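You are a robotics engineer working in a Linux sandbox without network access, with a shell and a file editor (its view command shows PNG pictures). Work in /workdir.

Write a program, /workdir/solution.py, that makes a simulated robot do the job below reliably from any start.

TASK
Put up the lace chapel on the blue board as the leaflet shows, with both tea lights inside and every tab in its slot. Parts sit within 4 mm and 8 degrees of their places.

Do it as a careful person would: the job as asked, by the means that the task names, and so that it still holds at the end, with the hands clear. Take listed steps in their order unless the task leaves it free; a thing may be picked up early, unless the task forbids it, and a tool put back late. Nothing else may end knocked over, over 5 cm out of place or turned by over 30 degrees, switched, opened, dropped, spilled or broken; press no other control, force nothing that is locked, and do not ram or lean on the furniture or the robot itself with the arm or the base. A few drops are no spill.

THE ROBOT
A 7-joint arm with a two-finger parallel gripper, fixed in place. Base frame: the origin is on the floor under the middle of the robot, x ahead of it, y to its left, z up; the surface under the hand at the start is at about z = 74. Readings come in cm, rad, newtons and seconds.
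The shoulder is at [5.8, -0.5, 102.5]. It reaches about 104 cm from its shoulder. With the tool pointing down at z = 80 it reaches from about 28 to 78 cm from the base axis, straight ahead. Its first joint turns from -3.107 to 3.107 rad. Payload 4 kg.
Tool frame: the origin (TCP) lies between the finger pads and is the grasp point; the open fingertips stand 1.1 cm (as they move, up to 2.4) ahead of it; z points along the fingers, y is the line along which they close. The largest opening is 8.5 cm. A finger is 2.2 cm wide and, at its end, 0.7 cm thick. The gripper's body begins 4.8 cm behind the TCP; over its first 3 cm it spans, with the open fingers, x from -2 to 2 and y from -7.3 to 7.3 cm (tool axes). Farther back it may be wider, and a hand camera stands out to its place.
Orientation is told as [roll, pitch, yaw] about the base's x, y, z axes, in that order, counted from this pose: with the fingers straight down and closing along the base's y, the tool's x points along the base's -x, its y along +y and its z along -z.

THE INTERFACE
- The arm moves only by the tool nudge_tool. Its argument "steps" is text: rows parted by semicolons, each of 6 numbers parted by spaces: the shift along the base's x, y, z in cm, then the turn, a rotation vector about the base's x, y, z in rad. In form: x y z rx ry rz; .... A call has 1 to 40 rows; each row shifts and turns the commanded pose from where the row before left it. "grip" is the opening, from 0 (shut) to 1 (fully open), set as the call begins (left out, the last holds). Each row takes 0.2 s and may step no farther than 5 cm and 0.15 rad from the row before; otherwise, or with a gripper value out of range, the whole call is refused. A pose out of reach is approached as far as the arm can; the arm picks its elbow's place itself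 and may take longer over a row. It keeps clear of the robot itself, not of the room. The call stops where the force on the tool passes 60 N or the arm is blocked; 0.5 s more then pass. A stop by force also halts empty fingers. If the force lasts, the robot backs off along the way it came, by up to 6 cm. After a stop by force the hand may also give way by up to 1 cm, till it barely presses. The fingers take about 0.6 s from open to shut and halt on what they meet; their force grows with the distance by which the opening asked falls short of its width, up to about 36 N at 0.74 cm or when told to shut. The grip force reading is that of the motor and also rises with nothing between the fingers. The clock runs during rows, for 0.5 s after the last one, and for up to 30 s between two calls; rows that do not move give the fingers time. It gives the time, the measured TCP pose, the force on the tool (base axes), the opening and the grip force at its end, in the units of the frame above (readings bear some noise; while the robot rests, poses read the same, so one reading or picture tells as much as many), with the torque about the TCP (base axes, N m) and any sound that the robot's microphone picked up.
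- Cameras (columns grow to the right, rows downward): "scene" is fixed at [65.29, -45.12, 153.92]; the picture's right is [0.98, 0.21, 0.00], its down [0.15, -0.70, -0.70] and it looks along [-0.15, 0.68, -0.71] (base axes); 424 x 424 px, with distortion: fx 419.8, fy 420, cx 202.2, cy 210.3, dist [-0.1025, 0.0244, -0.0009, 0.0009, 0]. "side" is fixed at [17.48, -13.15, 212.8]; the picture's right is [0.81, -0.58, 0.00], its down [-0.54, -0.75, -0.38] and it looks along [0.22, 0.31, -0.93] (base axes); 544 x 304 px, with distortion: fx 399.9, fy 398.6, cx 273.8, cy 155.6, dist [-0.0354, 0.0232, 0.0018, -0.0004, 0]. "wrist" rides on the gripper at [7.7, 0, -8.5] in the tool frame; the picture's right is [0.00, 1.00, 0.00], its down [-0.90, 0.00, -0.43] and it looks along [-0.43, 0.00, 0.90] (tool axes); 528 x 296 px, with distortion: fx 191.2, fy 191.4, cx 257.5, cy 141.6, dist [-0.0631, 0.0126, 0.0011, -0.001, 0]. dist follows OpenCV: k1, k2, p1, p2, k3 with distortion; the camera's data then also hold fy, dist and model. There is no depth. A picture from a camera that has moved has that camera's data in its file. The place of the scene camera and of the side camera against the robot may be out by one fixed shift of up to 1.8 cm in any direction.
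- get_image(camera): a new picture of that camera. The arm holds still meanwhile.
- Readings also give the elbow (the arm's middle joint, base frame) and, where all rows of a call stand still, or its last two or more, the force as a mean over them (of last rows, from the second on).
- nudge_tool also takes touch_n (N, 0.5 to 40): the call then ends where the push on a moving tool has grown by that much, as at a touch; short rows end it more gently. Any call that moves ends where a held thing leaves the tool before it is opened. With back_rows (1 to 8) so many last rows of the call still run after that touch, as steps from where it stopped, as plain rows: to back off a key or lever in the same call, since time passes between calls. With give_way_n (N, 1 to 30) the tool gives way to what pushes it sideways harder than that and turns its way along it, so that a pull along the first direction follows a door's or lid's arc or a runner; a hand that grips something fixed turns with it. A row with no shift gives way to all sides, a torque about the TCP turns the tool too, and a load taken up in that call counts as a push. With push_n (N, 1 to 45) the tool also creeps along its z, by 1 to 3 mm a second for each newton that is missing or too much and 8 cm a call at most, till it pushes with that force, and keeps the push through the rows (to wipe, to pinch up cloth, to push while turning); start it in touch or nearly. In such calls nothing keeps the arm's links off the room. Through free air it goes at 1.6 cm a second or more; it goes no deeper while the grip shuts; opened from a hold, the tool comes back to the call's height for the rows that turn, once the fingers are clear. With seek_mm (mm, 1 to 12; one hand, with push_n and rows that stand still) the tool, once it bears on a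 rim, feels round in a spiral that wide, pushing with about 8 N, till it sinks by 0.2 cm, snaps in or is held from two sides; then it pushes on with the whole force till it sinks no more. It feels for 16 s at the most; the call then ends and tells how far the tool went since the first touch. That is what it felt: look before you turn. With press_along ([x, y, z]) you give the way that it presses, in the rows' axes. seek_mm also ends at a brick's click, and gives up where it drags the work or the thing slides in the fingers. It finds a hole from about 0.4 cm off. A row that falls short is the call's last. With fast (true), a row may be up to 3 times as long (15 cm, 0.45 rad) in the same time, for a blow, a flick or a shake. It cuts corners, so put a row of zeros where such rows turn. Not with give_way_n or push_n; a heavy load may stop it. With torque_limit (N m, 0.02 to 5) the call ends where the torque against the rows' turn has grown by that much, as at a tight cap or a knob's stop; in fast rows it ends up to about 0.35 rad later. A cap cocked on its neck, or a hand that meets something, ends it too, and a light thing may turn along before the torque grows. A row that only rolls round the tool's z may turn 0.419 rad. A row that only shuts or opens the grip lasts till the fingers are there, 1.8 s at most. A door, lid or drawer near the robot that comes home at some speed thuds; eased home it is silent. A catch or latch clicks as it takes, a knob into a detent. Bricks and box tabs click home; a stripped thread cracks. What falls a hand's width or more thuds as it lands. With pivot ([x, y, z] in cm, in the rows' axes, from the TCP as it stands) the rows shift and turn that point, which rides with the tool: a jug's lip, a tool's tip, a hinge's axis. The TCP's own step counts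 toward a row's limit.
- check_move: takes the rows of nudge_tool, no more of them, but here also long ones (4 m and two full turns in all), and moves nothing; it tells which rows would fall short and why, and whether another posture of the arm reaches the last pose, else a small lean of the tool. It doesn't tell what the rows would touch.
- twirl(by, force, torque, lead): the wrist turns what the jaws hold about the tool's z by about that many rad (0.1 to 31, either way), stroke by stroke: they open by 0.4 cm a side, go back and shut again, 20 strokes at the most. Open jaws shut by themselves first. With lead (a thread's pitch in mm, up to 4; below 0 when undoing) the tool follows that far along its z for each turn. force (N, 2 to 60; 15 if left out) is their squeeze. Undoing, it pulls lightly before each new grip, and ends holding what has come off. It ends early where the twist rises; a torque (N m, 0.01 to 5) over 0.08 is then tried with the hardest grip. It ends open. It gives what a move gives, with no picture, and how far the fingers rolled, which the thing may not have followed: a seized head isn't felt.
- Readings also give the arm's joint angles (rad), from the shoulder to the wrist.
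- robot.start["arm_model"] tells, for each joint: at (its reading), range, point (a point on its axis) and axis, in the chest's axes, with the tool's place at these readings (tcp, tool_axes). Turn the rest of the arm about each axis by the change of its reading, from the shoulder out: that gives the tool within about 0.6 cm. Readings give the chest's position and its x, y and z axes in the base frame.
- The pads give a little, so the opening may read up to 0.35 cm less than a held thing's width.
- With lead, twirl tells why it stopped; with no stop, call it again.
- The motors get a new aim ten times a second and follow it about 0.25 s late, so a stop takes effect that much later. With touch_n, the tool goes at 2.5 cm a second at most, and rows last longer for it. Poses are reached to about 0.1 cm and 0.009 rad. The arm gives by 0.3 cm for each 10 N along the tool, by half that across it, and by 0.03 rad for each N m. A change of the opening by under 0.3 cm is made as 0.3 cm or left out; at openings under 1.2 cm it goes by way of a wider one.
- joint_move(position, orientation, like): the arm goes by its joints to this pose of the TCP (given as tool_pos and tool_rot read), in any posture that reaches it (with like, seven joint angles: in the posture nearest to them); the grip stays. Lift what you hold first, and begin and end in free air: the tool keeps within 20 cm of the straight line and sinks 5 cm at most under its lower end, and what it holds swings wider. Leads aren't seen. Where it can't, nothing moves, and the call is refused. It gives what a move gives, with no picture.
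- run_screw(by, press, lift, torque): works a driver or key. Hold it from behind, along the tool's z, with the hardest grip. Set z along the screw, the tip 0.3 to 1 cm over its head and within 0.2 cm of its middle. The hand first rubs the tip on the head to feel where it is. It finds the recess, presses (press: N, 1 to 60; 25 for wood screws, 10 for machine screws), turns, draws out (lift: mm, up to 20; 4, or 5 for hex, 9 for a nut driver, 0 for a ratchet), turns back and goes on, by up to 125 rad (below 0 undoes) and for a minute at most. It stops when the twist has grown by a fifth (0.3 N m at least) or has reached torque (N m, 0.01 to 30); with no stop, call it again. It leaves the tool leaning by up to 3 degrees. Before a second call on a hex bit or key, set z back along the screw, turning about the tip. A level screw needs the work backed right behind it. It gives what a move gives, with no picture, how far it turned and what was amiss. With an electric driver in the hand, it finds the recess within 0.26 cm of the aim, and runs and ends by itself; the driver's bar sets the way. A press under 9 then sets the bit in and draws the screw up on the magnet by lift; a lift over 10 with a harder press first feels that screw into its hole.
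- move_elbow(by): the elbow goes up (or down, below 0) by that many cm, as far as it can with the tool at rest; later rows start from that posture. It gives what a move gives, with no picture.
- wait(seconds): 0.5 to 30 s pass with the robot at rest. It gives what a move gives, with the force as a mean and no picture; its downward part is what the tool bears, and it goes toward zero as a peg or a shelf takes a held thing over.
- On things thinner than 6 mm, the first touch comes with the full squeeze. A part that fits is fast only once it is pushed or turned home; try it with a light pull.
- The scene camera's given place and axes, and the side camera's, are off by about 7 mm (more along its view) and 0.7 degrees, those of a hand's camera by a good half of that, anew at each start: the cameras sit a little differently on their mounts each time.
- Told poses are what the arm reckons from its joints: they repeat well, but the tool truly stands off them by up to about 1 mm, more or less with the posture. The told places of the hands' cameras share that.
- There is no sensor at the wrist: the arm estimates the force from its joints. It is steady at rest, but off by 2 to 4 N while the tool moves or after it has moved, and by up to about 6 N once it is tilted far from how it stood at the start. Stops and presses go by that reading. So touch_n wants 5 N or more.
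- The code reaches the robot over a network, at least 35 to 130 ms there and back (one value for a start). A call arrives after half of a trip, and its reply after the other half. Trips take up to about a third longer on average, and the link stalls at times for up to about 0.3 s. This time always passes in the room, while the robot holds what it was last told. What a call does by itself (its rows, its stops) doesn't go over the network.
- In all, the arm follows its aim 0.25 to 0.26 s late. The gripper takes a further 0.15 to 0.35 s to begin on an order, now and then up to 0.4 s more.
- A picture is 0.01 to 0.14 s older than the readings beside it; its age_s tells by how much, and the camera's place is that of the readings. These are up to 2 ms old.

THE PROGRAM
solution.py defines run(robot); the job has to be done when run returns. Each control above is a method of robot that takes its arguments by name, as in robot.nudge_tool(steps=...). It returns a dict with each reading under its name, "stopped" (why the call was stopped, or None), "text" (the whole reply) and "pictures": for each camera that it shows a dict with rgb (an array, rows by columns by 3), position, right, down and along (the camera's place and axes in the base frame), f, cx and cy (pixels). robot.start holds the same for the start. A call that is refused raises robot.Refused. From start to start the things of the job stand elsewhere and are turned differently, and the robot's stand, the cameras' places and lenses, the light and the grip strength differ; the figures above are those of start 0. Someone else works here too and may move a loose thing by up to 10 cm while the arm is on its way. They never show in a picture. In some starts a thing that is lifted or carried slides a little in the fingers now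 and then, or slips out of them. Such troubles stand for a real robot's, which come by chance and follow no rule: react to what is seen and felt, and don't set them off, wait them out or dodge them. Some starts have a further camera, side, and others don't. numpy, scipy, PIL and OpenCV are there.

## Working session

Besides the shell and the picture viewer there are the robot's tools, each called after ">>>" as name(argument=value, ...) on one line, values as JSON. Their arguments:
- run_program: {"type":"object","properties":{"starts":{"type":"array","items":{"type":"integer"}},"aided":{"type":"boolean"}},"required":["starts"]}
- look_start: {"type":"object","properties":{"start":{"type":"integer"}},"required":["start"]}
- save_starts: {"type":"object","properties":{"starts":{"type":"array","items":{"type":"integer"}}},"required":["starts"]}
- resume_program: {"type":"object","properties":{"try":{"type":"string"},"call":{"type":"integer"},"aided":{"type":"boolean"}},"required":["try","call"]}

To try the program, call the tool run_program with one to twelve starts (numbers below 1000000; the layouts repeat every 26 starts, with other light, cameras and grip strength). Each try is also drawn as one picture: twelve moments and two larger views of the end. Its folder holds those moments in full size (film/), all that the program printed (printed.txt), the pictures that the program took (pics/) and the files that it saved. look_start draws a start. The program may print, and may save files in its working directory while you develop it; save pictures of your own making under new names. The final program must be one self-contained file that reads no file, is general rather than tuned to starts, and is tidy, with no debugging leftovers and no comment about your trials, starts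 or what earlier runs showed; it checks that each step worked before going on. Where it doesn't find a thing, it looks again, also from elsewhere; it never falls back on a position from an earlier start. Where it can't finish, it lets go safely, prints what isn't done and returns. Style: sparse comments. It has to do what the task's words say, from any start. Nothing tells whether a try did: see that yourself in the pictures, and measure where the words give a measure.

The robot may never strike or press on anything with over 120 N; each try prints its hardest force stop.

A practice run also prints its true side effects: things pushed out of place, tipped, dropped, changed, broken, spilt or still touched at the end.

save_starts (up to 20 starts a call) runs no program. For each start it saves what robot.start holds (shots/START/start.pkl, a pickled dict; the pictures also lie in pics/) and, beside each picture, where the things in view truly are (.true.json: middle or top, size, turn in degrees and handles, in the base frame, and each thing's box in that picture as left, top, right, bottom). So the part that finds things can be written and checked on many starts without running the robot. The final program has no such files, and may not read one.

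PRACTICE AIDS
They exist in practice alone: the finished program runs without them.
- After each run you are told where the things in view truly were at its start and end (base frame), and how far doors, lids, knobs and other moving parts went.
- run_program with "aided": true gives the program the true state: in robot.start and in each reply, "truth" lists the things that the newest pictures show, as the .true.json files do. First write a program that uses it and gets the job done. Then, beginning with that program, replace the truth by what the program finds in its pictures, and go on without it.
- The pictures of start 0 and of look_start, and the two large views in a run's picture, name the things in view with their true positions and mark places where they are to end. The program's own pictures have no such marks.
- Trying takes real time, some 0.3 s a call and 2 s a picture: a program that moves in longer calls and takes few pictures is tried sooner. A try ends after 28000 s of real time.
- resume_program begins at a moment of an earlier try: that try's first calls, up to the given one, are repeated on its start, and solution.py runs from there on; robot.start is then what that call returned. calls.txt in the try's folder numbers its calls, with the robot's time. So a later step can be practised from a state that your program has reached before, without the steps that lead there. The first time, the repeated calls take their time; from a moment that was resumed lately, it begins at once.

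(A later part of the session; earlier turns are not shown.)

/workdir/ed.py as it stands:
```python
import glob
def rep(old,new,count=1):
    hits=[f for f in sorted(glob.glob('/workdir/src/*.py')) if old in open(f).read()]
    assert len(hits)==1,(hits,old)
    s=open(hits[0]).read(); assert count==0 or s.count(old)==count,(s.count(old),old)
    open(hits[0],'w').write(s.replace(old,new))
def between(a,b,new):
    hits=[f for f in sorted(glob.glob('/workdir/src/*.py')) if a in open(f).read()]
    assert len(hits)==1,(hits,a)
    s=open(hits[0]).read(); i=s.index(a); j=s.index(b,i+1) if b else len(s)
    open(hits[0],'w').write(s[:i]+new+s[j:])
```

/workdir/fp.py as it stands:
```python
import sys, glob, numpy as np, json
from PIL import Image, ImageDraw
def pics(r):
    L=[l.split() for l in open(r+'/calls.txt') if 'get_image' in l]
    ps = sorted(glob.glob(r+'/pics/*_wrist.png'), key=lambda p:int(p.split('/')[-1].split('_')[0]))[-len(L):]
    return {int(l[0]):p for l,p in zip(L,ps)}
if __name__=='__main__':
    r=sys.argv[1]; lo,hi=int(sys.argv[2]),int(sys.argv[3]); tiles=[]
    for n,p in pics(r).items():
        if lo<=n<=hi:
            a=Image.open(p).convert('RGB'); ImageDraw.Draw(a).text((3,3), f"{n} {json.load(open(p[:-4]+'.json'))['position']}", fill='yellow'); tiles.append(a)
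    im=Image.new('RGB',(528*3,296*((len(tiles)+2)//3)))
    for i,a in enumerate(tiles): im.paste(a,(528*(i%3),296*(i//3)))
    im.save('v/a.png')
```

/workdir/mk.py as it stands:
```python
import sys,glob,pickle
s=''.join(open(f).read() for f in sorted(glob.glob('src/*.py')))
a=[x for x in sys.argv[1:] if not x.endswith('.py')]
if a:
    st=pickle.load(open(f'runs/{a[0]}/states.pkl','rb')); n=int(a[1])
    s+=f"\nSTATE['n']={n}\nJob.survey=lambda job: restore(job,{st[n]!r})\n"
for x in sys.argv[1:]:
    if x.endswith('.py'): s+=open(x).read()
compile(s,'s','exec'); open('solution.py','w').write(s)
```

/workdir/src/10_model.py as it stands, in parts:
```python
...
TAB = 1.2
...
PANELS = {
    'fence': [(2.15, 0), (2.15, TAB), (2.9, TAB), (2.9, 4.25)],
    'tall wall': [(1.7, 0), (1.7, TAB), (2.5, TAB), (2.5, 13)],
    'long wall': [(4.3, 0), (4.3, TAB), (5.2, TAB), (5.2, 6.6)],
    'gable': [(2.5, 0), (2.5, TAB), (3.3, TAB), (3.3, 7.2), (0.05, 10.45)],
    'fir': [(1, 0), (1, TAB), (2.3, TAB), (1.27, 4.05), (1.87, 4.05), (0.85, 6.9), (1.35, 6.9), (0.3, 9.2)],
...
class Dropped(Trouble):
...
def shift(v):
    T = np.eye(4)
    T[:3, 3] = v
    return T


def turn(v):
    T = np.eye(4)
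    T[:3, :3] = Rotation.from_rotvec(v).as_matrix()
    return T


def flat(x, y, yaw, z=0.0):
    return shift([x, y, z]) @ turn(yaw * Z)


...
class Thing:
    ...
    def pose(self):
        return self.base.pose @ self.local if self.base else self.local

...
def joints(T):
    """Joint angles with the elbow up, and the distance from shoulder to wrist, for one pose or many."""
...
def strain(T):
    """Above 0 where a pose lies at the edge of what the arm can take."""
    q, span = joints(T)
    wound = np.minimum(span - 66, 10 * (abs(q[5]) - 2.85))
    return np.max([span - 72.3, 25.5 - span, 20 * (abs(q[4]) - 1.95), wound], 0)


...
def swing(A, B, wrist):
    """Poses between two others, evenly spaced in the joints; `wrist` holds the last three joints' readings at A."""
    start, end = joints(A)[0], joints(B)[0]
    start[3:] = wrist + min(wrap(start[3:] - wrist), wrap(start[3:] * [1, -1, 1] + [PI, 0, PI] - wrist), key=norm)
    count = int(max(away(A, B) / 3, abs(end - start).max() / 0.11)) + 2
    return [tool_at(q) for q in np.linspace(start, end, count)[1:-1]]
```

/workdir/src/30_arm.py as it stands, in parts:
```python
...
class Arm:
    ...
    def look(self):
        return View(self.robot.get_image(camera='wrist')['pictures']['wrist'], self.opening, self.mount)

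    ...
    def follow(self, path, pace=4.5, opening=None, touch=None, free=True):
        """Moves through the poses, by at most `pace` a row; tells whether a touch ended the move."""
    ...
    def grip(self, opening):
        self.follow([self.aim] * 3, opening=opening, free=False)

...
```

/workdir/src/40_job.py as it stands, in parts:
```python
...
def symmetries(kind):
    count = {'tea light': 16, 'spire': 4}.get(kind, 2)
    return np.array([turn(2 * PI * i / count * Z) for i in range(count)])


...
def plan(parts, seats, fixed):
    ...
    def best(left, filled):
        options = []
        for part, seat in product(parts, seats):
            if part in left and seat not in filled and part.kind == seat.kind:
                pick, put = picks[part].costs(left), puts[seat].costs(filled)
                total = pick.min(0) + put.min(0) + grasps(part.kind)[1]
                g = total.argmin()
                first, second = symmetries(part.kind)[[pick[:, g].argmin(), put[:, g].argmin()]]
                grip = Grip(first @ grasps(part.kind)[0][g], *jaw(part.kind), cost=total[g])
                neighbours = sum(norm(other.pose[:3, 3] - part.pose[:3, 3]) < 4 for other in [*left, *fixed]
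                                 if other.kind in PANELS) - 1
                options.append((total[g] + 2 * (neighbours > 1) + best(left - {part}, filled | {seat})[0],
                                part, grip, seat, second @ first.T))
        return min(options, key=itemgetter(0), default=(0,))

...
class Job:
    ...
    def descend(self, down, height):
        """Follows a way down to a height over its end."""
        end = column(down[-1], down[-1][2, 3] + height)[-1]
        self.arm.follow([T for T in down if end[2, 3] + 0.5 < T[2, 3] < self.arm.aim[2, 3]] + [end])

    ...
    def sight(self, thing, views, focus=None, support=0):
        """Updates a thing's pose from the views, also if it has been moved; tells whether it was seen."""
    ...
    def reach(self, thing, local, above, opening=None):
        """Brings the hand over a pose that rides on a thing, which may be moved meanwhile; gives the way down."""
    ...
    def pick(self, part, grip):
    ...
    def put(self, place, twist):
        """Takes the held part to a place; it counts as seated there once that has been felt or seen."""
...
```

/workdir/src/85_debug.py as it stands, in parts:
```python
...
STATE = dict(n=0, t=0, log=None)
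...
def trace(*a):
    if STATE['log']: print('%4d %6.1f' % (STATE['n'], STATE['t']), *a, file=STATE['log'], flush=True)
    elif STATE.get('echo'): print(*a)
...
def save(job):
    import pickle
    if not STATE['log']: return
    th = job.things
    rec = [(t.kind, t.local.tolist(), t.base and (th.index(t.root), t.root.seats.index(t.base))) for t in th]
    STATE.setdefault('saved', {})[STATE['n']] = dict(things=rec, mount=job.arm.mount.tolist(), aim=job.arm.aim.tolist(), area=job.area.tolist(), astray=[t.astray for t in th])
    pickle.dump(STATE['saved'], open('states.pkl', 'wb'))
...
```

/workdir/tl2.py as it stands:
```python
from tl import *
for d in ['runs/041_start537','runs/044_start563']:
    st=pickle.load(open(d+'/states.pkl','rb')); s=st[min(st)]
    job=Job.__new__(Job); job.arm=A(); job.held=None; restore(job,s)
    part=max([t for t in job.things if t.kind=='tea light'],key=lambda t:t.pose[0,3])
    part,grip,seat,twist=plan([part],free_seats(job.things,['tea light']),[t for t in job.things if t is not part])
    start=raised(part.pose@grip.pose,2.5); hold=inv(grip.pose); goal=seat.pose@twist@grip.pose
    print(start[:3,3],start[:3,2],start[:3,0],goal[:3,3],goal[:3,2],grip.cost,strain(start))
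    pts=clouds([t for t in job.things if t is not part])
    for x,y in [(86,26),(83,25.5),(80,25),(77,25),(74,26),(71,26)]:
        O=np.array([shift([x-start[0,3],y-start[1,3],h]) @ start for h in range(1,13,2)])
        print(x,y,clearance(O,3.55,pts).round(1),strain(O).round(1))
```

```bash
cd /workdir && grep -v "   fit \|sight" runs/046_start564/log.txt | cut -c1-150 | head -50
cat >> tl2.py <<'E'
    poses=[start,*swing(start,goal,joints(start)[0][3:]),goal]
    print('yaws',np.array([np.arctan2(T[1, 0] - T[0, 1], T[0, 0] + T[1, 1]) for T in np.array(poses) @ hold]).round(1))
    print(np.array([strain(flat(*goal[:2,3],np.arctan2(T[1, 0] - T[0, 1], T[0, 0] + T[1, 1]),78)@inv(hold)) for T in np.array(poses) @ hold]).round(1))
E
python3 tl2.py | grep -A1 yaws | head -2
```

```text
   0    0.0 go over z 95.6 room 4.0 strain -9.6
   2  646.0 go over z 92.0 room 2.5 strain -3.5
   4  648.8 go over z 98.0 room 3.1 strain -0.9
   6  652.7 go over z 93.2 room 4.0 strain -17.3
   8  655.4 go over z 92.0 room 4.0 strain -7.3
  10  657.6 go over z 95.2 room 3.1 strain -5.6
  12  660.3 go over z 92.0 room 4.0 strain -1.5
  14  663.0 go over z 92.0 room 4.0 strain -3.7
  16  665.6 FOUND 1.78 ('fence', [[-0.167, -0.106, 0.98, 44.151], [0.982, -0.103, 0.156, 30.594], [0.084, 0.989, 0.122, 76.155], [0.0, 0.0, 0.0, 1.0]]
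  16  665.6 RESCUE cost 35.5 = pick 16.2 (own 12.4) put 0.4 then 18.9 w (4.3, 5.699999999999999) at [ 0.  -2.2  0.1] dir [0.   0.89 0.45] to deck narr
  16  665.6 go over z 92.0 room 4.0 strain -7.7
  24  700.4 gripped 4.0 [-0.032 -0.079  0.165 -0.     0.004 -0.   ] [-1.4 -3.1  5.5] q [ 0.766  0.674 -0.089  2.194  2.119  0.361  0.382]
  26  703.7 TROUBLE the fingers did not get the fence [  41.7    29.61 -173.47] 82.62
  26  703.7 go over z 93.8 room 4.0 strain -8.2
  28  712.3 go over z 100.0 room 3.6 strain -0.1
  30  717.1 go over z 92.0 room 4.0 strain -0.2
  32  721.2 go over z 92.0 room 4.0 strain -4.8
  34  724.4 go over z 102.0 room 4.0 strain -0.1
  36  728.3 go over z 92.0 room 4.0 strain -3.7
  38  731.4 go over z 92.0 room 4.0 strain -6.8
  40  736.7 go over z 92.0 room 4.0 strain -0.6
  42  739.5 FOUND 1.79 ('fence', [[-0.245, 0.001, 0.97, 44.237], [0.969, -0.022, 0.245, 30.403], [0.022, 1.0, 0.005, 75.926], [0.0, 0.0, 0.0, 1.0]])
  42  739.5 CHECK fence [ 1.1  -0.96  1.33] [ 86.8 -28.  -28. ]
  42  739.5 RESCUE cost 34.8 = pick 14.1 (own 12.4) put 1.8 then 18.9 w (4.3, 5.699999999999999) at [-0.   2.2  0.1] dir [ 0.   -0.89  0.45] to deck n
  42  739.5 go over z 92.0 room 4.0 strain -4.6
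  49  771.2 gripped 4.28 [-0.015  0.043  0.126  0.003 -0.003  0.   ] [-0.6 -0.5  3.1] q [ 1.143  0.7    0.44   2.147  0.265 -0.058 -0.874]
  51  772.8 snap lifted
  51  772.8 go over z 100.0 room 2.8 strain -0.6
  52  777.9 !! {'stopped': 'stopped in row 23: the held thing left the tool; the commanded pose is now the measured one'}
  52  777.9 TROUBLE the part left the tool [41.52 33.68 82.08] 98.49
  55  781.8 go over z 95.0 room 4.0 strain -13.9
  57  784.3 go over z 100.0 room 4.0 strain -0.2
  59  788.9 go over z 92.0 room 4.0 strain -0.2
  61  794.6 go over z 92.0 room 4.0 strain -4.8
  63  797.0 go over z 92.0 room 3.8 strain -17.7
  65  800.1 go over z 92.0 room 4.0 strain -7.9
  67  802.5 go over z 92.0 room 4.0 strain -1.5
  69  804.6 go over z 92.0 room 4.0 strain -5.6
  71  809.8 FOUND 1.76 ('fence', [[0.718, 0.003, 0.696, 46.362], [-0.696, -0.034, 0.718, 29.51], [0.026, -0.999, -0.022, 75.929], [0.0, 0.0, 0.0, 1.0]
  71  809.8 RESCUE cost 35.3 = pick 16.0 (own 12.4) put 0.4 then 18.9 w (4.3, 5.699999999999999) at [ 0.  -2.2  0.1] dir [0.   0.89 0.45] to deck narr
  71  809.8 go over z 92.0 room 4.0 strain -7.1
  73  833.5 !! {'out of reach, approached as far as the arm can': 'row 1'}
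  79  843.6 gripped 4.2 [-0.054 -0.072  0.146 -0.001 -0.001 -0.001] [2.6 1.  3.7] q [ 0.197  0.744 -0.515  2.133 -0.997 -0.253 -1.82 ]
  81  846.0 snap lifted
  81  846.0 go over z 102.0 room 2.9 strain -0.4
  88  860.9    h 1.11 lag 0.03 push -0.3 err [0.08 0.06]
  89  861.6    h 0.91 lag 0.06 push 1.5 err [-0.05 -0.01]
  90  862.4    h 0.71 lag -0.02 push -1.0 err [-0.01 -0.  ]
  91  863.2    h 0.51 lag 0.07 push -1.4 err [ 0.03 -0.04]
  92  863.9    h 0.31 lag 0.02 push 0.9 err [0.   0.03]
yaws [-0.  -0.1 -0.2 -0.3 -0.4 -0.5 -0.6 -0.7 -0.9 -1.  -1.1 -1.2 -1.3 -1.4 -1.6 -1.7 -1.8 -1.9 -2.  -2.2 -2.3 -2.4 -2.5 -2.6 -2.7 -2.8 -2.9 -3.1  3.1  3.   2.9  2.8  2.7]
[-17.1 -15.8 -15.4 -15.8 -16.2 -15.9 -14.2 -12.4 -10.7  -8.9  -7.3  -5.6  -4.1  -2.7  -1.4  -0.2   0.8   3.1   3.4   3.7   3.9   3.9   3.9   3.8   3.6   3.3   3.    0.7  -0.1  -1.   -2.   -3.1  -4.2]
```

```bash
cd /workdir && python3 - <<'E'
from ed import *
rep('''                first, second = symmetries(part.kind)[[pick[:, g].argmin(), put[:, g].argmin()]]
''','''                i = pick[:, g].argmin()
                alike = puts[seat].poses[:, g, :, 0] @ picks[part].poses[i, g, :, 0] * (part.kind == 'tea light')
                first, second = symmetries(part.kind)[[i, (put[:, g] - alike).argmin()]]
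''')
E
python3 tl.py | awk '$2==17||$2==19||$2==8||$2==15||/None/'
cat > x/cock.py <<'E'

_ins=Job.insert; _done=Counter()
def _cock(job,seat,twist):
    if job.grip.run or _done[seat.kind]>={'fence':2,'gable':1,'long wall':1}.get(seat.kind,0): return _ins(job,seat,twist)
    _done[seat.kind]+=1; arm,plate=job.arm,seat.base
    rng=np.random.default_rng(int(abs(plate.pose[0,3])*100)+STATE['n']); side=rng.choice([-1,1]); tilt=side*rng.uniform(.5,.9)/2/PANELS[seat.kind][0][0]
    def tool(h): return seat.pose@shift([-side*rng_al,0,h])@turn(tilt*Y)@twist@inv(job.hold)
    rng_al=rng.uniform(.3,.6)
    job.descend(job.reach(plate,inv(plate.pose)@tool(TAB),5),4); job.sight(plate,[arm.look()],seat.local[:3,3])
    arm.follow([tool(TAB+3)]); arm.follow([tool(TAB+1)],pace=.5); arm.follow([tool(TAB-0.1)],pace=.3,free=False)
    trace('FORCED cock',seat.kind); arm.least_opening=0; arm.grip(1.3); raise Dropped('forced')
Job.insert=_cock
E
python3 mk.py x/cock.py; rm -rf src_bak7; cp -r src src_bak7
```

```text
528 8 len  50 h 5.7/ 8.3 tilt  0 n56 0.7s | len  41 h 6.2/ 8.3 tilt  0 n42 0.5s
535 15 len  45 h 6.0/ 8.3 tilt  0 n44 0.6s | len  47 h 4.2/ 7.3 tilt  0 n62 0.7s
537 17 len  50 h 4.0/ 5.8 tilt  0 n46 0.7s | len  44 h 5.5/ 8.0 tilt  0 n28 0.6s
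539 19 len  55 h 3.8/ 3.8 tilt  0 n50 0.7s | len  36 h 4.2/ 6.8 tilt  0 n34 0.5s
```

>>> run_program(starts=[537,539,564,546])

```text
start 537: the program ran to its end; ended at 1975 s after 1167 calls; force stops 0; side effects: none; picture: runs/047_start537/film.png
truly, at the start (base frame, cm): blue slotted board middle [52.6, 32.6, 75.1], turned -45.0 degrees; lace fence middle [25.2, 36.6, 76.8], turned -42.0 degrees; lace fence middle [27.7, 39.4, 76.8], turned -42.0 degrees; lace fence middle [30.3, 42.3, 76.8], turned -42.0 degrees; lace fence middle [32.8, 45.1, 76.8], turned -42.0 degrees; tall lace wall middle [35.4, 48.0, 81.1], turned -42.0 degrees; tall lace wall middle [37.9, 50.9, 81.1], turned -42.0 degrees; tall lace wall middle [40.4, 53.7, 81.1], turned -42.0 degrees; tall lace wall middle [43.0, 56.6, 81.1], turned -42.0 degrees; lace fir middle [65.9, 1.7, 79.2], turned -37.0 degrees; lace fir middle [68.2, 4.7, 79.2], turned -37.0 degrees; lace fir middle [70.5, 7.8, 79.2], turned -37.0 degrees; long lace wall middle [72.8, 10.8, 77.9], turned -37.0 degrees; long lace wall middle [75.1, 13.8, 77.9], turned -37.0 degrees; lace gable middle [77.3, 16.9, 79.9], turned -37.0 degrees; lace gable middle [79.6, 19.9, 79.9], turned -37.0 degrees
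truly, at the end (base frame, cm): blue slotted board middle [52.6, 32.5, 75.1], turned -45.0 degrees; lace fence middle [56.6, 19.6, 76.8], turned 135.0 degrees; lace fence middle [39.8, 36.7, 76.8], turned 135.0 degrees; lace fence middle [44.3, 32.1, 76.8], turned 135.0 degrees; lace fence middle [52.1, 24.2, 76.8], turned -45.0 degrees; tall lace wall middle [51.8, 37.5, 81.2], turned -136.0 degrees; tall lace wall middle [47.9, 41.3, 81.1], turned -135.0 degrees; tall lace wall middle [48.0, 37.4, 81.1], turned 135.0 degrees; tall lace wall middle [51.7, 41.2, 81.1], turned 134.0 degrees; lace fir middle [46.4, 45.2, 79.2], turned 135.0 degrees; lace fir middle [61.6, 22.6, 79.2], turned 135.0 degrees; lace fir middle [65.9, 26.8, 79.2], turned -45.0 degrees; long lace wall middle [59.9, 34.2, 77.9], turned -45.0 degrees; long lace wall middle [54.8, 29.1, 77.9], turned -45.0 degrees; lace gable middle [61.1, 27.7, 79.9], turned 45.0 degrees; lace gable middle [53.4, 35.6, 79.9], turned 45.0 degrees
The chapel is up.

start 539: the program ran to its end; ended at 1584 s after 968 calls; force stops 0; side effects: none; picture: runs/047_start539/film.png
truly, at the start (base frame, cm): blue slotted board middle [59.0, 30.8, 75.1], turned -23.0 degrees; lace fence middle [27.3, 32.5, 76.8], turned -44.0 degrees; lace fence middle [29.9, 35.2, 76.8], turned -44.0 degrees; lace fence middle [32.5, 38.0, 76.8], turned -44.0 degrees; lace fence middle [35.2, 40.7, 76.8], turned -44.0 degrees; tall lace wall middle [37.9, 43.6, 81.1], turned -44.0 degrees; tall lace wall middle [40.5, 46.3, 81.1], turned -44.0 degrees; tall lace wall middle [43.2, 49.0, 81.1], turned -44.0 degrees; tall lace wall middle [45.8, 51.8, 81.1], turned -44.0 degrees; lace fir middle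 [64.7, -1.0, 79.2], turned -49.0 degrees; lace fir middle [67.6, 1.5, 79.2], turned -49.0 degrees; lace fir middle [70.5, 4.0, 79.2], turned -49.0 degrees; long lace wall middle [73.4, 6.5, 77.9], turned -49.0 degrees; long lace wall middle [76.3, 9.0, 77.9], turned -49.0 degrees; lace gable middle [79.1, 11.4, 79.9], turned -49.0 degrees; lace gable middle [82.0, 13.9, 79.9], turned -49.0 degrees
truly, at the end (base frame, cm): blue slotted board middle [58.7, 30.8, 75.1], turned -23.0 degrees; lace fence middle [67.4, 20.4, 76.8], turned 157.0 degrees; lace fence middle [51.1, 27.3, 76.8], turned 157.0 degrees; lace fence middle [61.4, 22.9, 76.8], turned 157.0 degrees; lace fence middle [45.3, 29.8, 76.8], turned 157.0 degrees; tall lace wall middle [56.0, 35.0, 81.2], turned -113.0 degrees; tall lace wall middle [52.5, 33.6, 81.1], turned 157.0 degrees; tall lace wall middle [51.2, 37.1, 81.1], turned -113.0 degrees; tall lace wall middle [54.6, 38.6, 81.1], turned 157.0 degrees; lace fir middle [48.1, 40.2, 79.2], turned 157.0 degrees; lace fir middle [70.9, 25.1, 79.2], turned -23.0 degrees; lace fir middle [73.2, 30.6, 79.2], turned -23.0 degrees; long lace wall middle [64.8, 35.2, 77.9], turned -23.0 degrees; long lace wall middle [62.0, 28.6, 77.9], turned -23.0 degrees; lace gable middle [68.5, 29.7, 79.9], turned 67.0 degrees; lace gable middle [58.4, 34.0, 79.9], turned 67.0 degrees
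The chapel is up.

start 564: the program ran to its end; ended at 1256 s after 851 calls; force stops 0; side effects: none; picture: runs/047_start564/film.png
truly, at the start (base frame, cm): blue slotted board middle [52.7, 30.1, 75.1], turned -40.0 degrees; lace fence middle [28.8, 39.0, 76.8], turned -44.0 degrees; lace fence middle [31.4, 41.7, 76.8], turned -44.0 degrees; lace fence middle [34.1, 44.4, 76.8], turned -44.0 degrees; lace fence middle [36.7, 47.1, 76.8], turned -44.0 degrees; tall lace wall middle [39.5, 49.9, 81.1], turned -44.0 degrees; tall lace wall middle [42.1, 52.7, 81.1], turned -44.0 degrees; tall lace wall middle [44.8, 55.4, 81.1], turned -44.0 degrees; tall lace wall middle [47.4, 58.1, 81.1], turned -44.0 degrees; lace fir middle [70.1, 3.8, 79.2], turned -37.0 degrees; lace fir middle [72.4, 6.8, 79.2], turned -37.0 degrees; lace fir middle [74.6, 9.9, 79.2], turned -37.0 degrees; long lace wall middle [76.9, 12.9, 77.9], turned -37.0 degrees; long lace wall middle [79.2, 16.0, 77.9], turned -37.0 degrees; lace gable middle [81.5, 19.0, 79.9], turned -37.0 degrees; lace gable middle [83.8, 22.1, 79.9], turned -37.0 degrees
truly, at the end (base frame, cm): blue slotted board middle [52.7, 30.1, 75.1], turned -40.0 degrees; lace fence middle [44.4, 28.9, 76.8], turned 140.0 degrees; lace fence middle [39.5, 33.1, 76.8], turned -40.0 degrees; lace fence middle [52.9, 21.8, 76.8], turned 140.0 degrees; lace fence middle [57.9, 17.7, 76.8], turned 140.0 degrees; tall lace wall middle [51.4, 35.0, 81.2], turned -130.0 degrees; tall lace wall middle [47.2, 38.4, 81.1], turned -130.0 degrees; tall lace wall middle [50.9, 38.6, 81.1], turned 140.0 degrees; tall lace wall middle [47.6, 34.6, 81.1], turned -40.0 degrees; lace fir middle [66.4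, 25.8, 79.2], turned -40.0 degrees; lace fir middle [62.7, 21.1, 79.2], turned -40.0 degrees; long lace wall middle [59.7, 32.6, 77.9], turned -40.0 degrees; long lace wall middle [55.2, 27.0, 77.9], turned -40.0 degrees; lace gable middle [61.6, 26.2, 79.9], turned 50.0 degrees; lace gable middle [53.2, 33.3, 79.9], turned 50.0 degrees; lace roof middle [57.4, 29.8, 83.8], turned -40.0 degrees
The chapel is up.

start 546: the program ran to its end; ended at 1880 s after 1113 calls; force stops 0; side effects: none; picture: runs/047_start546/film.png
truly, at the start (base frame, cm): blue slotted board middle [55.3, 22.1, 75.1], turned -136.0 degrees; lace fence middle [28.5, 31.1, 76.8], turned -41.0 degrees; lace fence middle [31.0, 34.0, 76.8], turned -41.0 degrees; lace fence middle [33.4, 36.9, 76.8], turned -41.0 degrees; lace fence middle [35.9, 39.7, 76.8], turned -41.0 degrees; tall lace wall middle [38.5, 42.7, 81.1], turned -41.0 degrees; tall lace wall middle [41.0, 45.6, 81.1], turned -41.0 degrees; tall lace wall middle [43.5, 48.4, 81.1], turned -41.0 degrees; tall lace wall middle [46.0, 51.3, 81.1], turned -41.0 degrees; lace fir middle [69.6, -2.6, 79.2], turned -20.0 degrees; lace fir middle [70.9, 1.0, 79.2], turned -20.0 degrees; lace fir middle [72.2, 4.5, 79.2], turned -20.0 degrees; long lace wall middle [73.5, 8.1, 77.9], turned -20.0 degrees; long lace wall middle [74.7, 11.7, 77.9], turned -20.0 degrees; lace gable middle [76.0, 15.3, 79.9], turned -20.0 degrees; lace gable middle [77.3, 18.9, 79.9], turned -20.0 degrees
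truly, at the end (base frame, cm): blue slotted board middle [55.4, 23.4, 75.1], turned -134.0 degrees; lace fence middle [54.8, 31.7, 76.8], turned 46.0 degrees; lace fence middle [47.1, 23.6, 76.8], turned -134.0 degrees; lace fence middle [42.7, 19.0, 76.8], turned -134.0 degrees; lace fence middle [59.3, 36.3, 76.8], turned -134.0 degrees; tall lace wall middle [60.2, 28.2, 81.1], turned -134.0 degrees; tall lace wall middle [64.1, 28.3, 81.1], turned 136.0 degrees; tall lace wall middle [60.4, 24.4, 81.1], turned 136.0 degrees; tall lace wall middle [64.2, 24.5, 81.1], turned -134.0 degrees; lace fir middle [50.1, 9.8, 79.2], turned 46.0 degrees; lace fir middle [68.0, 29.9, 79.2], turned 46.0 degrees; lace fir middle [45.4, 7.7, 75.3], turned -16.0 degrees; long lace wall middle [57.3, 16.1, 77.9], turned 46.0 degrees; long lace wall middle [52.1, 21.1, 77.9], turned 46.0 degrees; lace gable middle [58.5, 22.6, 79.9], turned -44.0 degrees; lace gable middle [50.9, 14.6, 79.9], turned -44.0 degrees
The chapel is up.
```

```bash
cd /workdir; python3 fin.py >/dev/null; python3 rs.py '047_*' | cut -c1-330; grep -n "fir" runs/047_start546/log.txt | grep -v "   fit \|sight" | cut -c1-170 | tail -20
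```

```text
# 047_start537
102 gable: F [144 ga 1.49 12° z1.3] R0:face>board g0.26 t1 [188 ga 1.74 0° z0.6]
188 gable: t21
384 long wall: F [420 lo 1.49 7° z1.3] R2:face>board g0.26 t1 [461 lo 1.75 0° z0.7]
664 fence: F [702 fe 1.73 13° z1.4] R2:face>board g0.26 t1 [743 fe 1.82 0° z0.7]
743 fence: F [779 fe 1.80 12° z1.5] R5:face>board g0.26 t1 [819 fe 1.94 0° z0.7]
847 fence: !857 part left tool! [879 fe 1.80 90° z1.9] R29:pinch5.8>deck g5.79 [923 fe 1.79 88° z1.8] R12:scoop>board g0.26 t1 [968 fe 1.87 0° z0.7]
995 fir: !1004 part left tool! [1024 fi 1.62 90° z1.9] [1041 fi 1.67 90° z1.9] R31:pinch2>deck g1.98 [1084 fi 1.73 90° z1.9] R12:scoop>board g0.26 t1 [1131 fi 1.55 0° z0.6]
# 047_start539
73 tea light: [115 te 1.99 0° z1.7]
115 gable: F [152 ga 1.50 11° z1.3] R0:face>board g0.23 t1 [194 ga 1.69 0° z0.7]
222 long wall: F [258 lo 1.48 7° z1.3] R3:face>board g0.23 t3 [327 lo 1.71 0° z0.7]
354 tall wall: !363 part left tool! [382 ta 1.82 0° z0.6]
545 roof: ELSEWHERE ELSEWHERE
576 fence: F [614 fe 1.56 14° z1.4] R2:face>board g0.23 t1 [655 fe 1.82 0° z0.7]
655 fence: F [691 fe 1.87 14° z1.4] R2:face>board g0.23 t1 [732 fe 1.94 0° z0.7]
874 fir: t1 [928 sp 1.62 13° z11.9] R0:pinch1.45>board g1.48 [965 sp 1.85 3° z11.9]
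# 047_start546
100 gable: F [139 ga 1.54 11° z1.3] R1:face>board g0.24 t2 [199 ga 1.75 0° z0.6]
244 long wall: F [279 lo 1.56 7° z1.3] R2:face>board g0.24 t3 [351 lo 1.73 0° z0.7]
533 fence: F [572 fe 1.78 14° z1.4] R8:scoop>board g0.64 !581 fingers did not get fence! [598 fe 1.77 13° z1.3] R9:face>board g0.24 t1 [642 fe 1.92 0° z0.7]
642 fence: F [678 fe 1.84 13° z1.4] R2:face>board g0.24 t2 [738 fe 1.75 0° z0.6]
882 fir: t1 [936 ro 1.64 39° z4.6] R1:face>board g0.24 [974 sp 1.04 101° z11.6] [990 sp 1.49 67° z10.9] R4:pinch1.45>board g3.19 !998 fingers did not get spire! [1015 sp 1.62 66° z10.9] R5:pinch1.45>board g1.47 [1055 ro 1.55 27° z7.5] R1:face>board g0.24 [1093 sp 1.79 3° z11.9] [1110 ro 1.83 0° z6.5]
# 047_start564
99 gable: F [136 ga 1.59 12° z1.4] R0:face>board g0.24 t1 [177 ga 1.70 0° z0.7]
204 long wall: F [240 lo 1.53 8° z1.3] R2:face>board g0.24 t20 [447 lo 1.69 0° z0.7]
632 fence: F [669 fe 1.85 0° z0.7]
669 fence: F [705 fe 1.90 0° z0.8]
800: 810 1309.3 == fir [ 69.67  -2.5  160.21] to [13.4  5.5  0. ] grasp [-0.   0.   7.7] lean 0 cost 0.5
813: 828 1338.3 TRY fir 0 0 left 1.17
836: 852 1358.2 TRY fir 0 0 left 0.06
837: 855 1362.6 CHECK fir [ 0. -0.  0.] [ 0.  0. -0.]
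839: 855 1362.6 == fir [ 70.99   1.04 160.21] to [-13.4   4.5   0. ] grasp [-1.   0.   9.1] lean 0 cost 4.7
857: 879 1395.4 TRY fir 0 0 left -0.00
858: 882 1399.8 CHECK fir [ 0. -0.  0.] [0. 0. 0.]
860: 882 1399.8 == fir [ 72.27   4.59 160.22] to [ 13.4  -0.5 180. ] grasp [-0.   0.   7.7] lean 0 cost 0.1
878: 906 1432.9 TRY fir 0 0 left 0.01
879: 909 1437.3 CHECK fir [-0.  0.  0.] [0. 0. 0.]
```

```bash
cd /workdir && awk '$1>=882 && $1<=976' runs/047_start546/log.txt | grep -v "   fit \|   h " | cut -c1-165 | awk '!/go over/ || $1<922 || ($1>=936 && $1<960)' | head -60; echo; awk '$1>=874 && $1<=915' runs/047_start539/log.txt | grep -v "   fit \|   h " | cut -c1-165
```

```text
 882 1399.8 CHECK fir [ 0. -0.  0.] [0. 0. 0.]
 882 1399.8 plan cost 0.1
 882 1399.8 == fir [ 72.27   4.59 160.22] to [ 13.4  -0.5 180. ] grasp [-0.   0.   7.7] lean 0 cost 0.1
 882 1399.8 go over z 92.0 room 2.9 strain -0.2
 884 1403.1 sight wide rack n 160 support 76.0 share 1.00 [73.56  8.24 70.16] moved [ 0.06  0.02 -0.06]
 886 1405.4 sight wide rack n 152 support 69.0 share 1.00 [73.52  8.19 70.18] moved [-0.06  0.02  0.02]
 889 1410.9 gripped 0.24 [ 0.023 -0.012  0.046  0.004 -0.001  0.002] [-0.5  1.2  3.4] q [ 0.199  1.063  0.377  0.853 -0.346  1.272 -0.248]
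 890 1413.3 go over z 100.0 room 3.5 strain -0.1
 892 1418.7 sight board n 47 support 16.0 share 0.97 [  55.11   23.01 -134.16] moved [0.01 0.03 0.08]
 894 1420.9 sight board n 33 support 14.0 share 1.00 [  55.1    23.01 -134.19] moved [ 0.01 -0.01 -0.02]
 906 1432.9 TRY fir 0 0 left 0.01
 909 1437.3 CHECK fir [-0.  0.  0.] [0. 0. 0.]
 909 1437.3 go over z 102.5 room 4.0 strain -12.3
 911 1440.7 go over z 92.6 room 4.0 strain -5.5
 913 1446.8 go over z 92.0 room 4.0 strain -4.4
 915 1450.7 go over z 93.5 room 4.0 strain -5.6
 917 1456.6 sight board n 208 support 60.0 share 0.88 [  55.05   23.   -134.15] moved [ 0.04 -0.03  0.04]
 917 1456.6 sight roof n 8 support 2.5 share 0.02 [54.4  17.94 48.44] moved [-0.12 -0.17  2.68]
 917 1456.6    others [([53.84, 17.93, 43.89], [12.0, 2.0, 0.02]), ([56.07, 12.83, 138.03], [58.0, 4.03, 0.06]), ([56.83, 12.15, -41.25], [64.0, 8.57, 0.13]), ([60.2
 917 1456.6 sight spire n 13 support 0.7 share 0.08 [ 61.76  25.78 -44.41] moved [ 0.07 -0.03 -1.84]
 917 1456.6    others [([62.4, 25.96, -54.14], [20.0, 1.47, 0.06]), ([63.23, 26.56, -54.21], [19.0, 0.63, 0.05]), ([59.89, 24.14, -54.1], [23.0, 1.92, 0.17]), ([57.5
 917 1456.6 go over z 100.5 room 4.0 strain -14.2
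 919 1459.9 go over z 92.3 room 4.0 strain -14.2
 921 1462.2 go over z 95.2 room 4.0 strain -0.8
 925 1477.1 !! {'out of reach, approached as far as the arm can': 'row 1'}
 928 1482.0 !! {'out of reach, approached as far as the arm can': 'row 1'}
 931 1486.2 !! {'out of reach, approached as far as the arm can': 'row 1'}
 936 1492.0 sight board n 318 support 75.0 share 0.85 [  55.05   23.02 -134.03] moved [-0.01 -0.01  0.11]
 936 1492.0 sight wide rack n 443 support 188.0 share 0.78 [73.54  8.23 70.11] moved [ 0.04 -0.01 -0.07]
 936 1492.0 sight spire n 41 support 4.9 share 0.15 [ 61.5   25.62 -38.37] moved [-0.01 -0.32  4.21]
 936 1492.0    others [([61.02, 25.34, -42.87], [38.0, 1.62, 0.07])]
 936 1492.0 FOUND 1.64 ('roof', [[-0.822, -0.569, 0.007, 55.953], [0.441, -0.645, -0.624, 13.456], [0.36, -0.51, 0.781, 78.638], [0.0, 0.0, 0.0, 1.0]])
 936 1492.0 RESCUE cost 1.0 = pick 1.0 (own 0.1) put 0.0 then 0.0 w (0.25, 1.3) at [0.1 0.  7.5] dir [-0.06  0.   -1.  ] to roof board
 936 1492.0 go over z 92.0 room 4.0 strain -5.7
 941 1513.5 gripped 0.24 [-0.047  0.036 -0.016  0.002 -0.002  0.   ] [-0.4  0.1 -0.4] q [-0.075  0.759  0.197  1.677 -0.918  1.066  0.216]
 943 1515.1 snap lifted
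 943 1515.1 go over z 101.9 room 3.1 strain -12.6
 945 1520.3 sight board n 12 support 0.0 share 1.00 [  55.07   23.   -134.14] moved [ 0.    0.03 -0.1 ]
 947 1522.4 sight board n 8 support 0.0 share 1.00 [  55.07   22.99 -134.14] moved [-0.  0.  0.]
 947 1522.4    others [([55.07, 22.99, -134.14], [8.0, 0.0, 1.0]), ([50.29, 18.11, -134.2], [21.0, 0.0, 0.76]), ([55.74, 23.66, -131.41], [9.0, 0.0, 0.56]), ([48.69,
 949 1524.6 !! {'stopped': "stopped in row 3: the force on the tool changed by as much as was asked; the commanded pose now lies on the row's line, as far along as t
 955 1529.5 SET roof left 2.96
 958 1534.6 go over z 106.5 room 4.0 strain -7.1
 974 1564.0 sight board n 398 support 103.0 share 0.96 [  55.09   23.04 -134.17] moved [-0.05 -0.02 -0.04]
 974 1564.0 sight roof n 67 support 7.6 share 0.09 [  54.3    18.05 -134.95] moved [ 0.18  0.09 -0.81]
 974 1564.0    others [([53.78, 17.57, -135.44], [77.0, 11.09, 0.11])]
 974 1564.0 FOUND 1.04 ('spire', [[-0.959, 0.247, -0.141, 60.225], [-0.088, 0.215, 0.973, 22.068], [0.271, 0.945, -0.184, 85.552], [0.0, 0.0, 0.0, 1.0]])

 874 1432.0 CHECK fir [0. 0. 0.] [ 0.  0. -0.]
 874 1432.0 plan cost 2.0
 874 1432.0 == fir [ 70.34   3.95 130.66] to [13.4  5.5  0. ] grasp [-0.8  0.   7.6] lean 15 cost 2.0
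 874 1432.0 go over z 92.0 room 4.0 strain -0.0
 876 1437.2 !! {'out of reach, approached as far as the arm can': 'row 1'}
 877 1437.2 sight wide rack n 138 support 62.0 share 1.00 [73.16  6.46 40.68] moved [-0.03  0.06  0.02]
 879 1439.0 sight wide rack n 132 support 57.0 share 1.00 [73.16  6.46 40.69] moved [0.01 0.   0.01]
 882 1444.0 gripped 0.23 [ 0.047 -0.037  0.008 -0.    -0.003  0.001] [-0.4 -2.2 -2.5] q [ 0.237  0.913  0.171  1.201  0.108  0.892 -1.063]
 883 1445.6 go over z 96.0 room 2.5 strain -0.1
 885 1449.5 sight board n 33 support 11.0 share 1.00 [ 58.64  30.85 -23.15] moved [-0.03 -0.   -0.01]
 887 1451.4 sight board n 26 support 4.0 share 1.00 [ 58.61  30.86 -23.13] moved [-0.03  0.    0.03]
 899 1463.2 TRY fir 0 0 left -0.03
 902 1467.4 CHECK fir [-0.  0.  0.] [ 0.  0. -0.]
 902 1467.4 go over z 102.5 room 4.0 strain -0.0
 904 1471.5 go over z 99.5 room 3.0 strain -9.4
 906 1473.8 go over z 92.0 room 3.8 strain -7.2
 908 1476.9 go over z 92.0 room 4.0 strain -7.5
 910 1481.0 sight board n 229 support 55.0 share 1.00 [ 58.64  30.79 -23.16] moved [ 0.05 -0.06 -0.04]
 910 1481.0 sight spire n 53 support 17.6 share 0.30 [53.71 35.98 70.65] moved [ 0.07 -0.24  2.53]
 910 1481.0    others [([53.72, 36.29, 65.01], [52.0, 24.0, 0.45]), ([53.72, 36.29, 65.11], [51.0, 23.33, 0.44]), ([53.31, 35.29, 67.03], [44.0, 16.29, 0.29]), ([53.
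 910 1481.0 sight roof n 170 support 32.3 share 0.76 [ 63.32  31.91 -23.9 ] moved [ 0.13 -0.04 -0.63]
 910 1481.0 CHECK roof [-0.03  0.07  0.  ] [ 0.   0.  -0.7]
 910 1481.0 go over z 106.5 room 4.0 strain -8.3
 912 1485.2 go over z 100.5 room 4.0 strain -8.3
 914 1487.5 go over z 101.2 room 4.0 strain -8.5
```

```bash
cd /workdir && cat > fs.py <<'E'
from fp import *
T=[]
for a in sys.argv[1:]:
    r,lo,hi=a.split(':'); P=pics(r if '/' in r else 'runs/'+r)
    for n,p in P.items():
        if int(lo)<=n<=int(hi):
            t=Image.open(p).convert('RGB').resize((396,222)); ImageDraw.Draw(t).text((3,3),f'{r[-3:]} {n}',fill='yellow'); T.append(t)
im=Image.new('RGB',(1584,222*((len(T)+3)//4)))
for i,a in enumerate(T): im.paste(a,(396*(i%4),222*(i//4)))
im.save('v/a.png')
E
rm -f v/a.png; python3 fs.py 047_start546:890:921 047_start539:882:913
```

```text
(no output)
```

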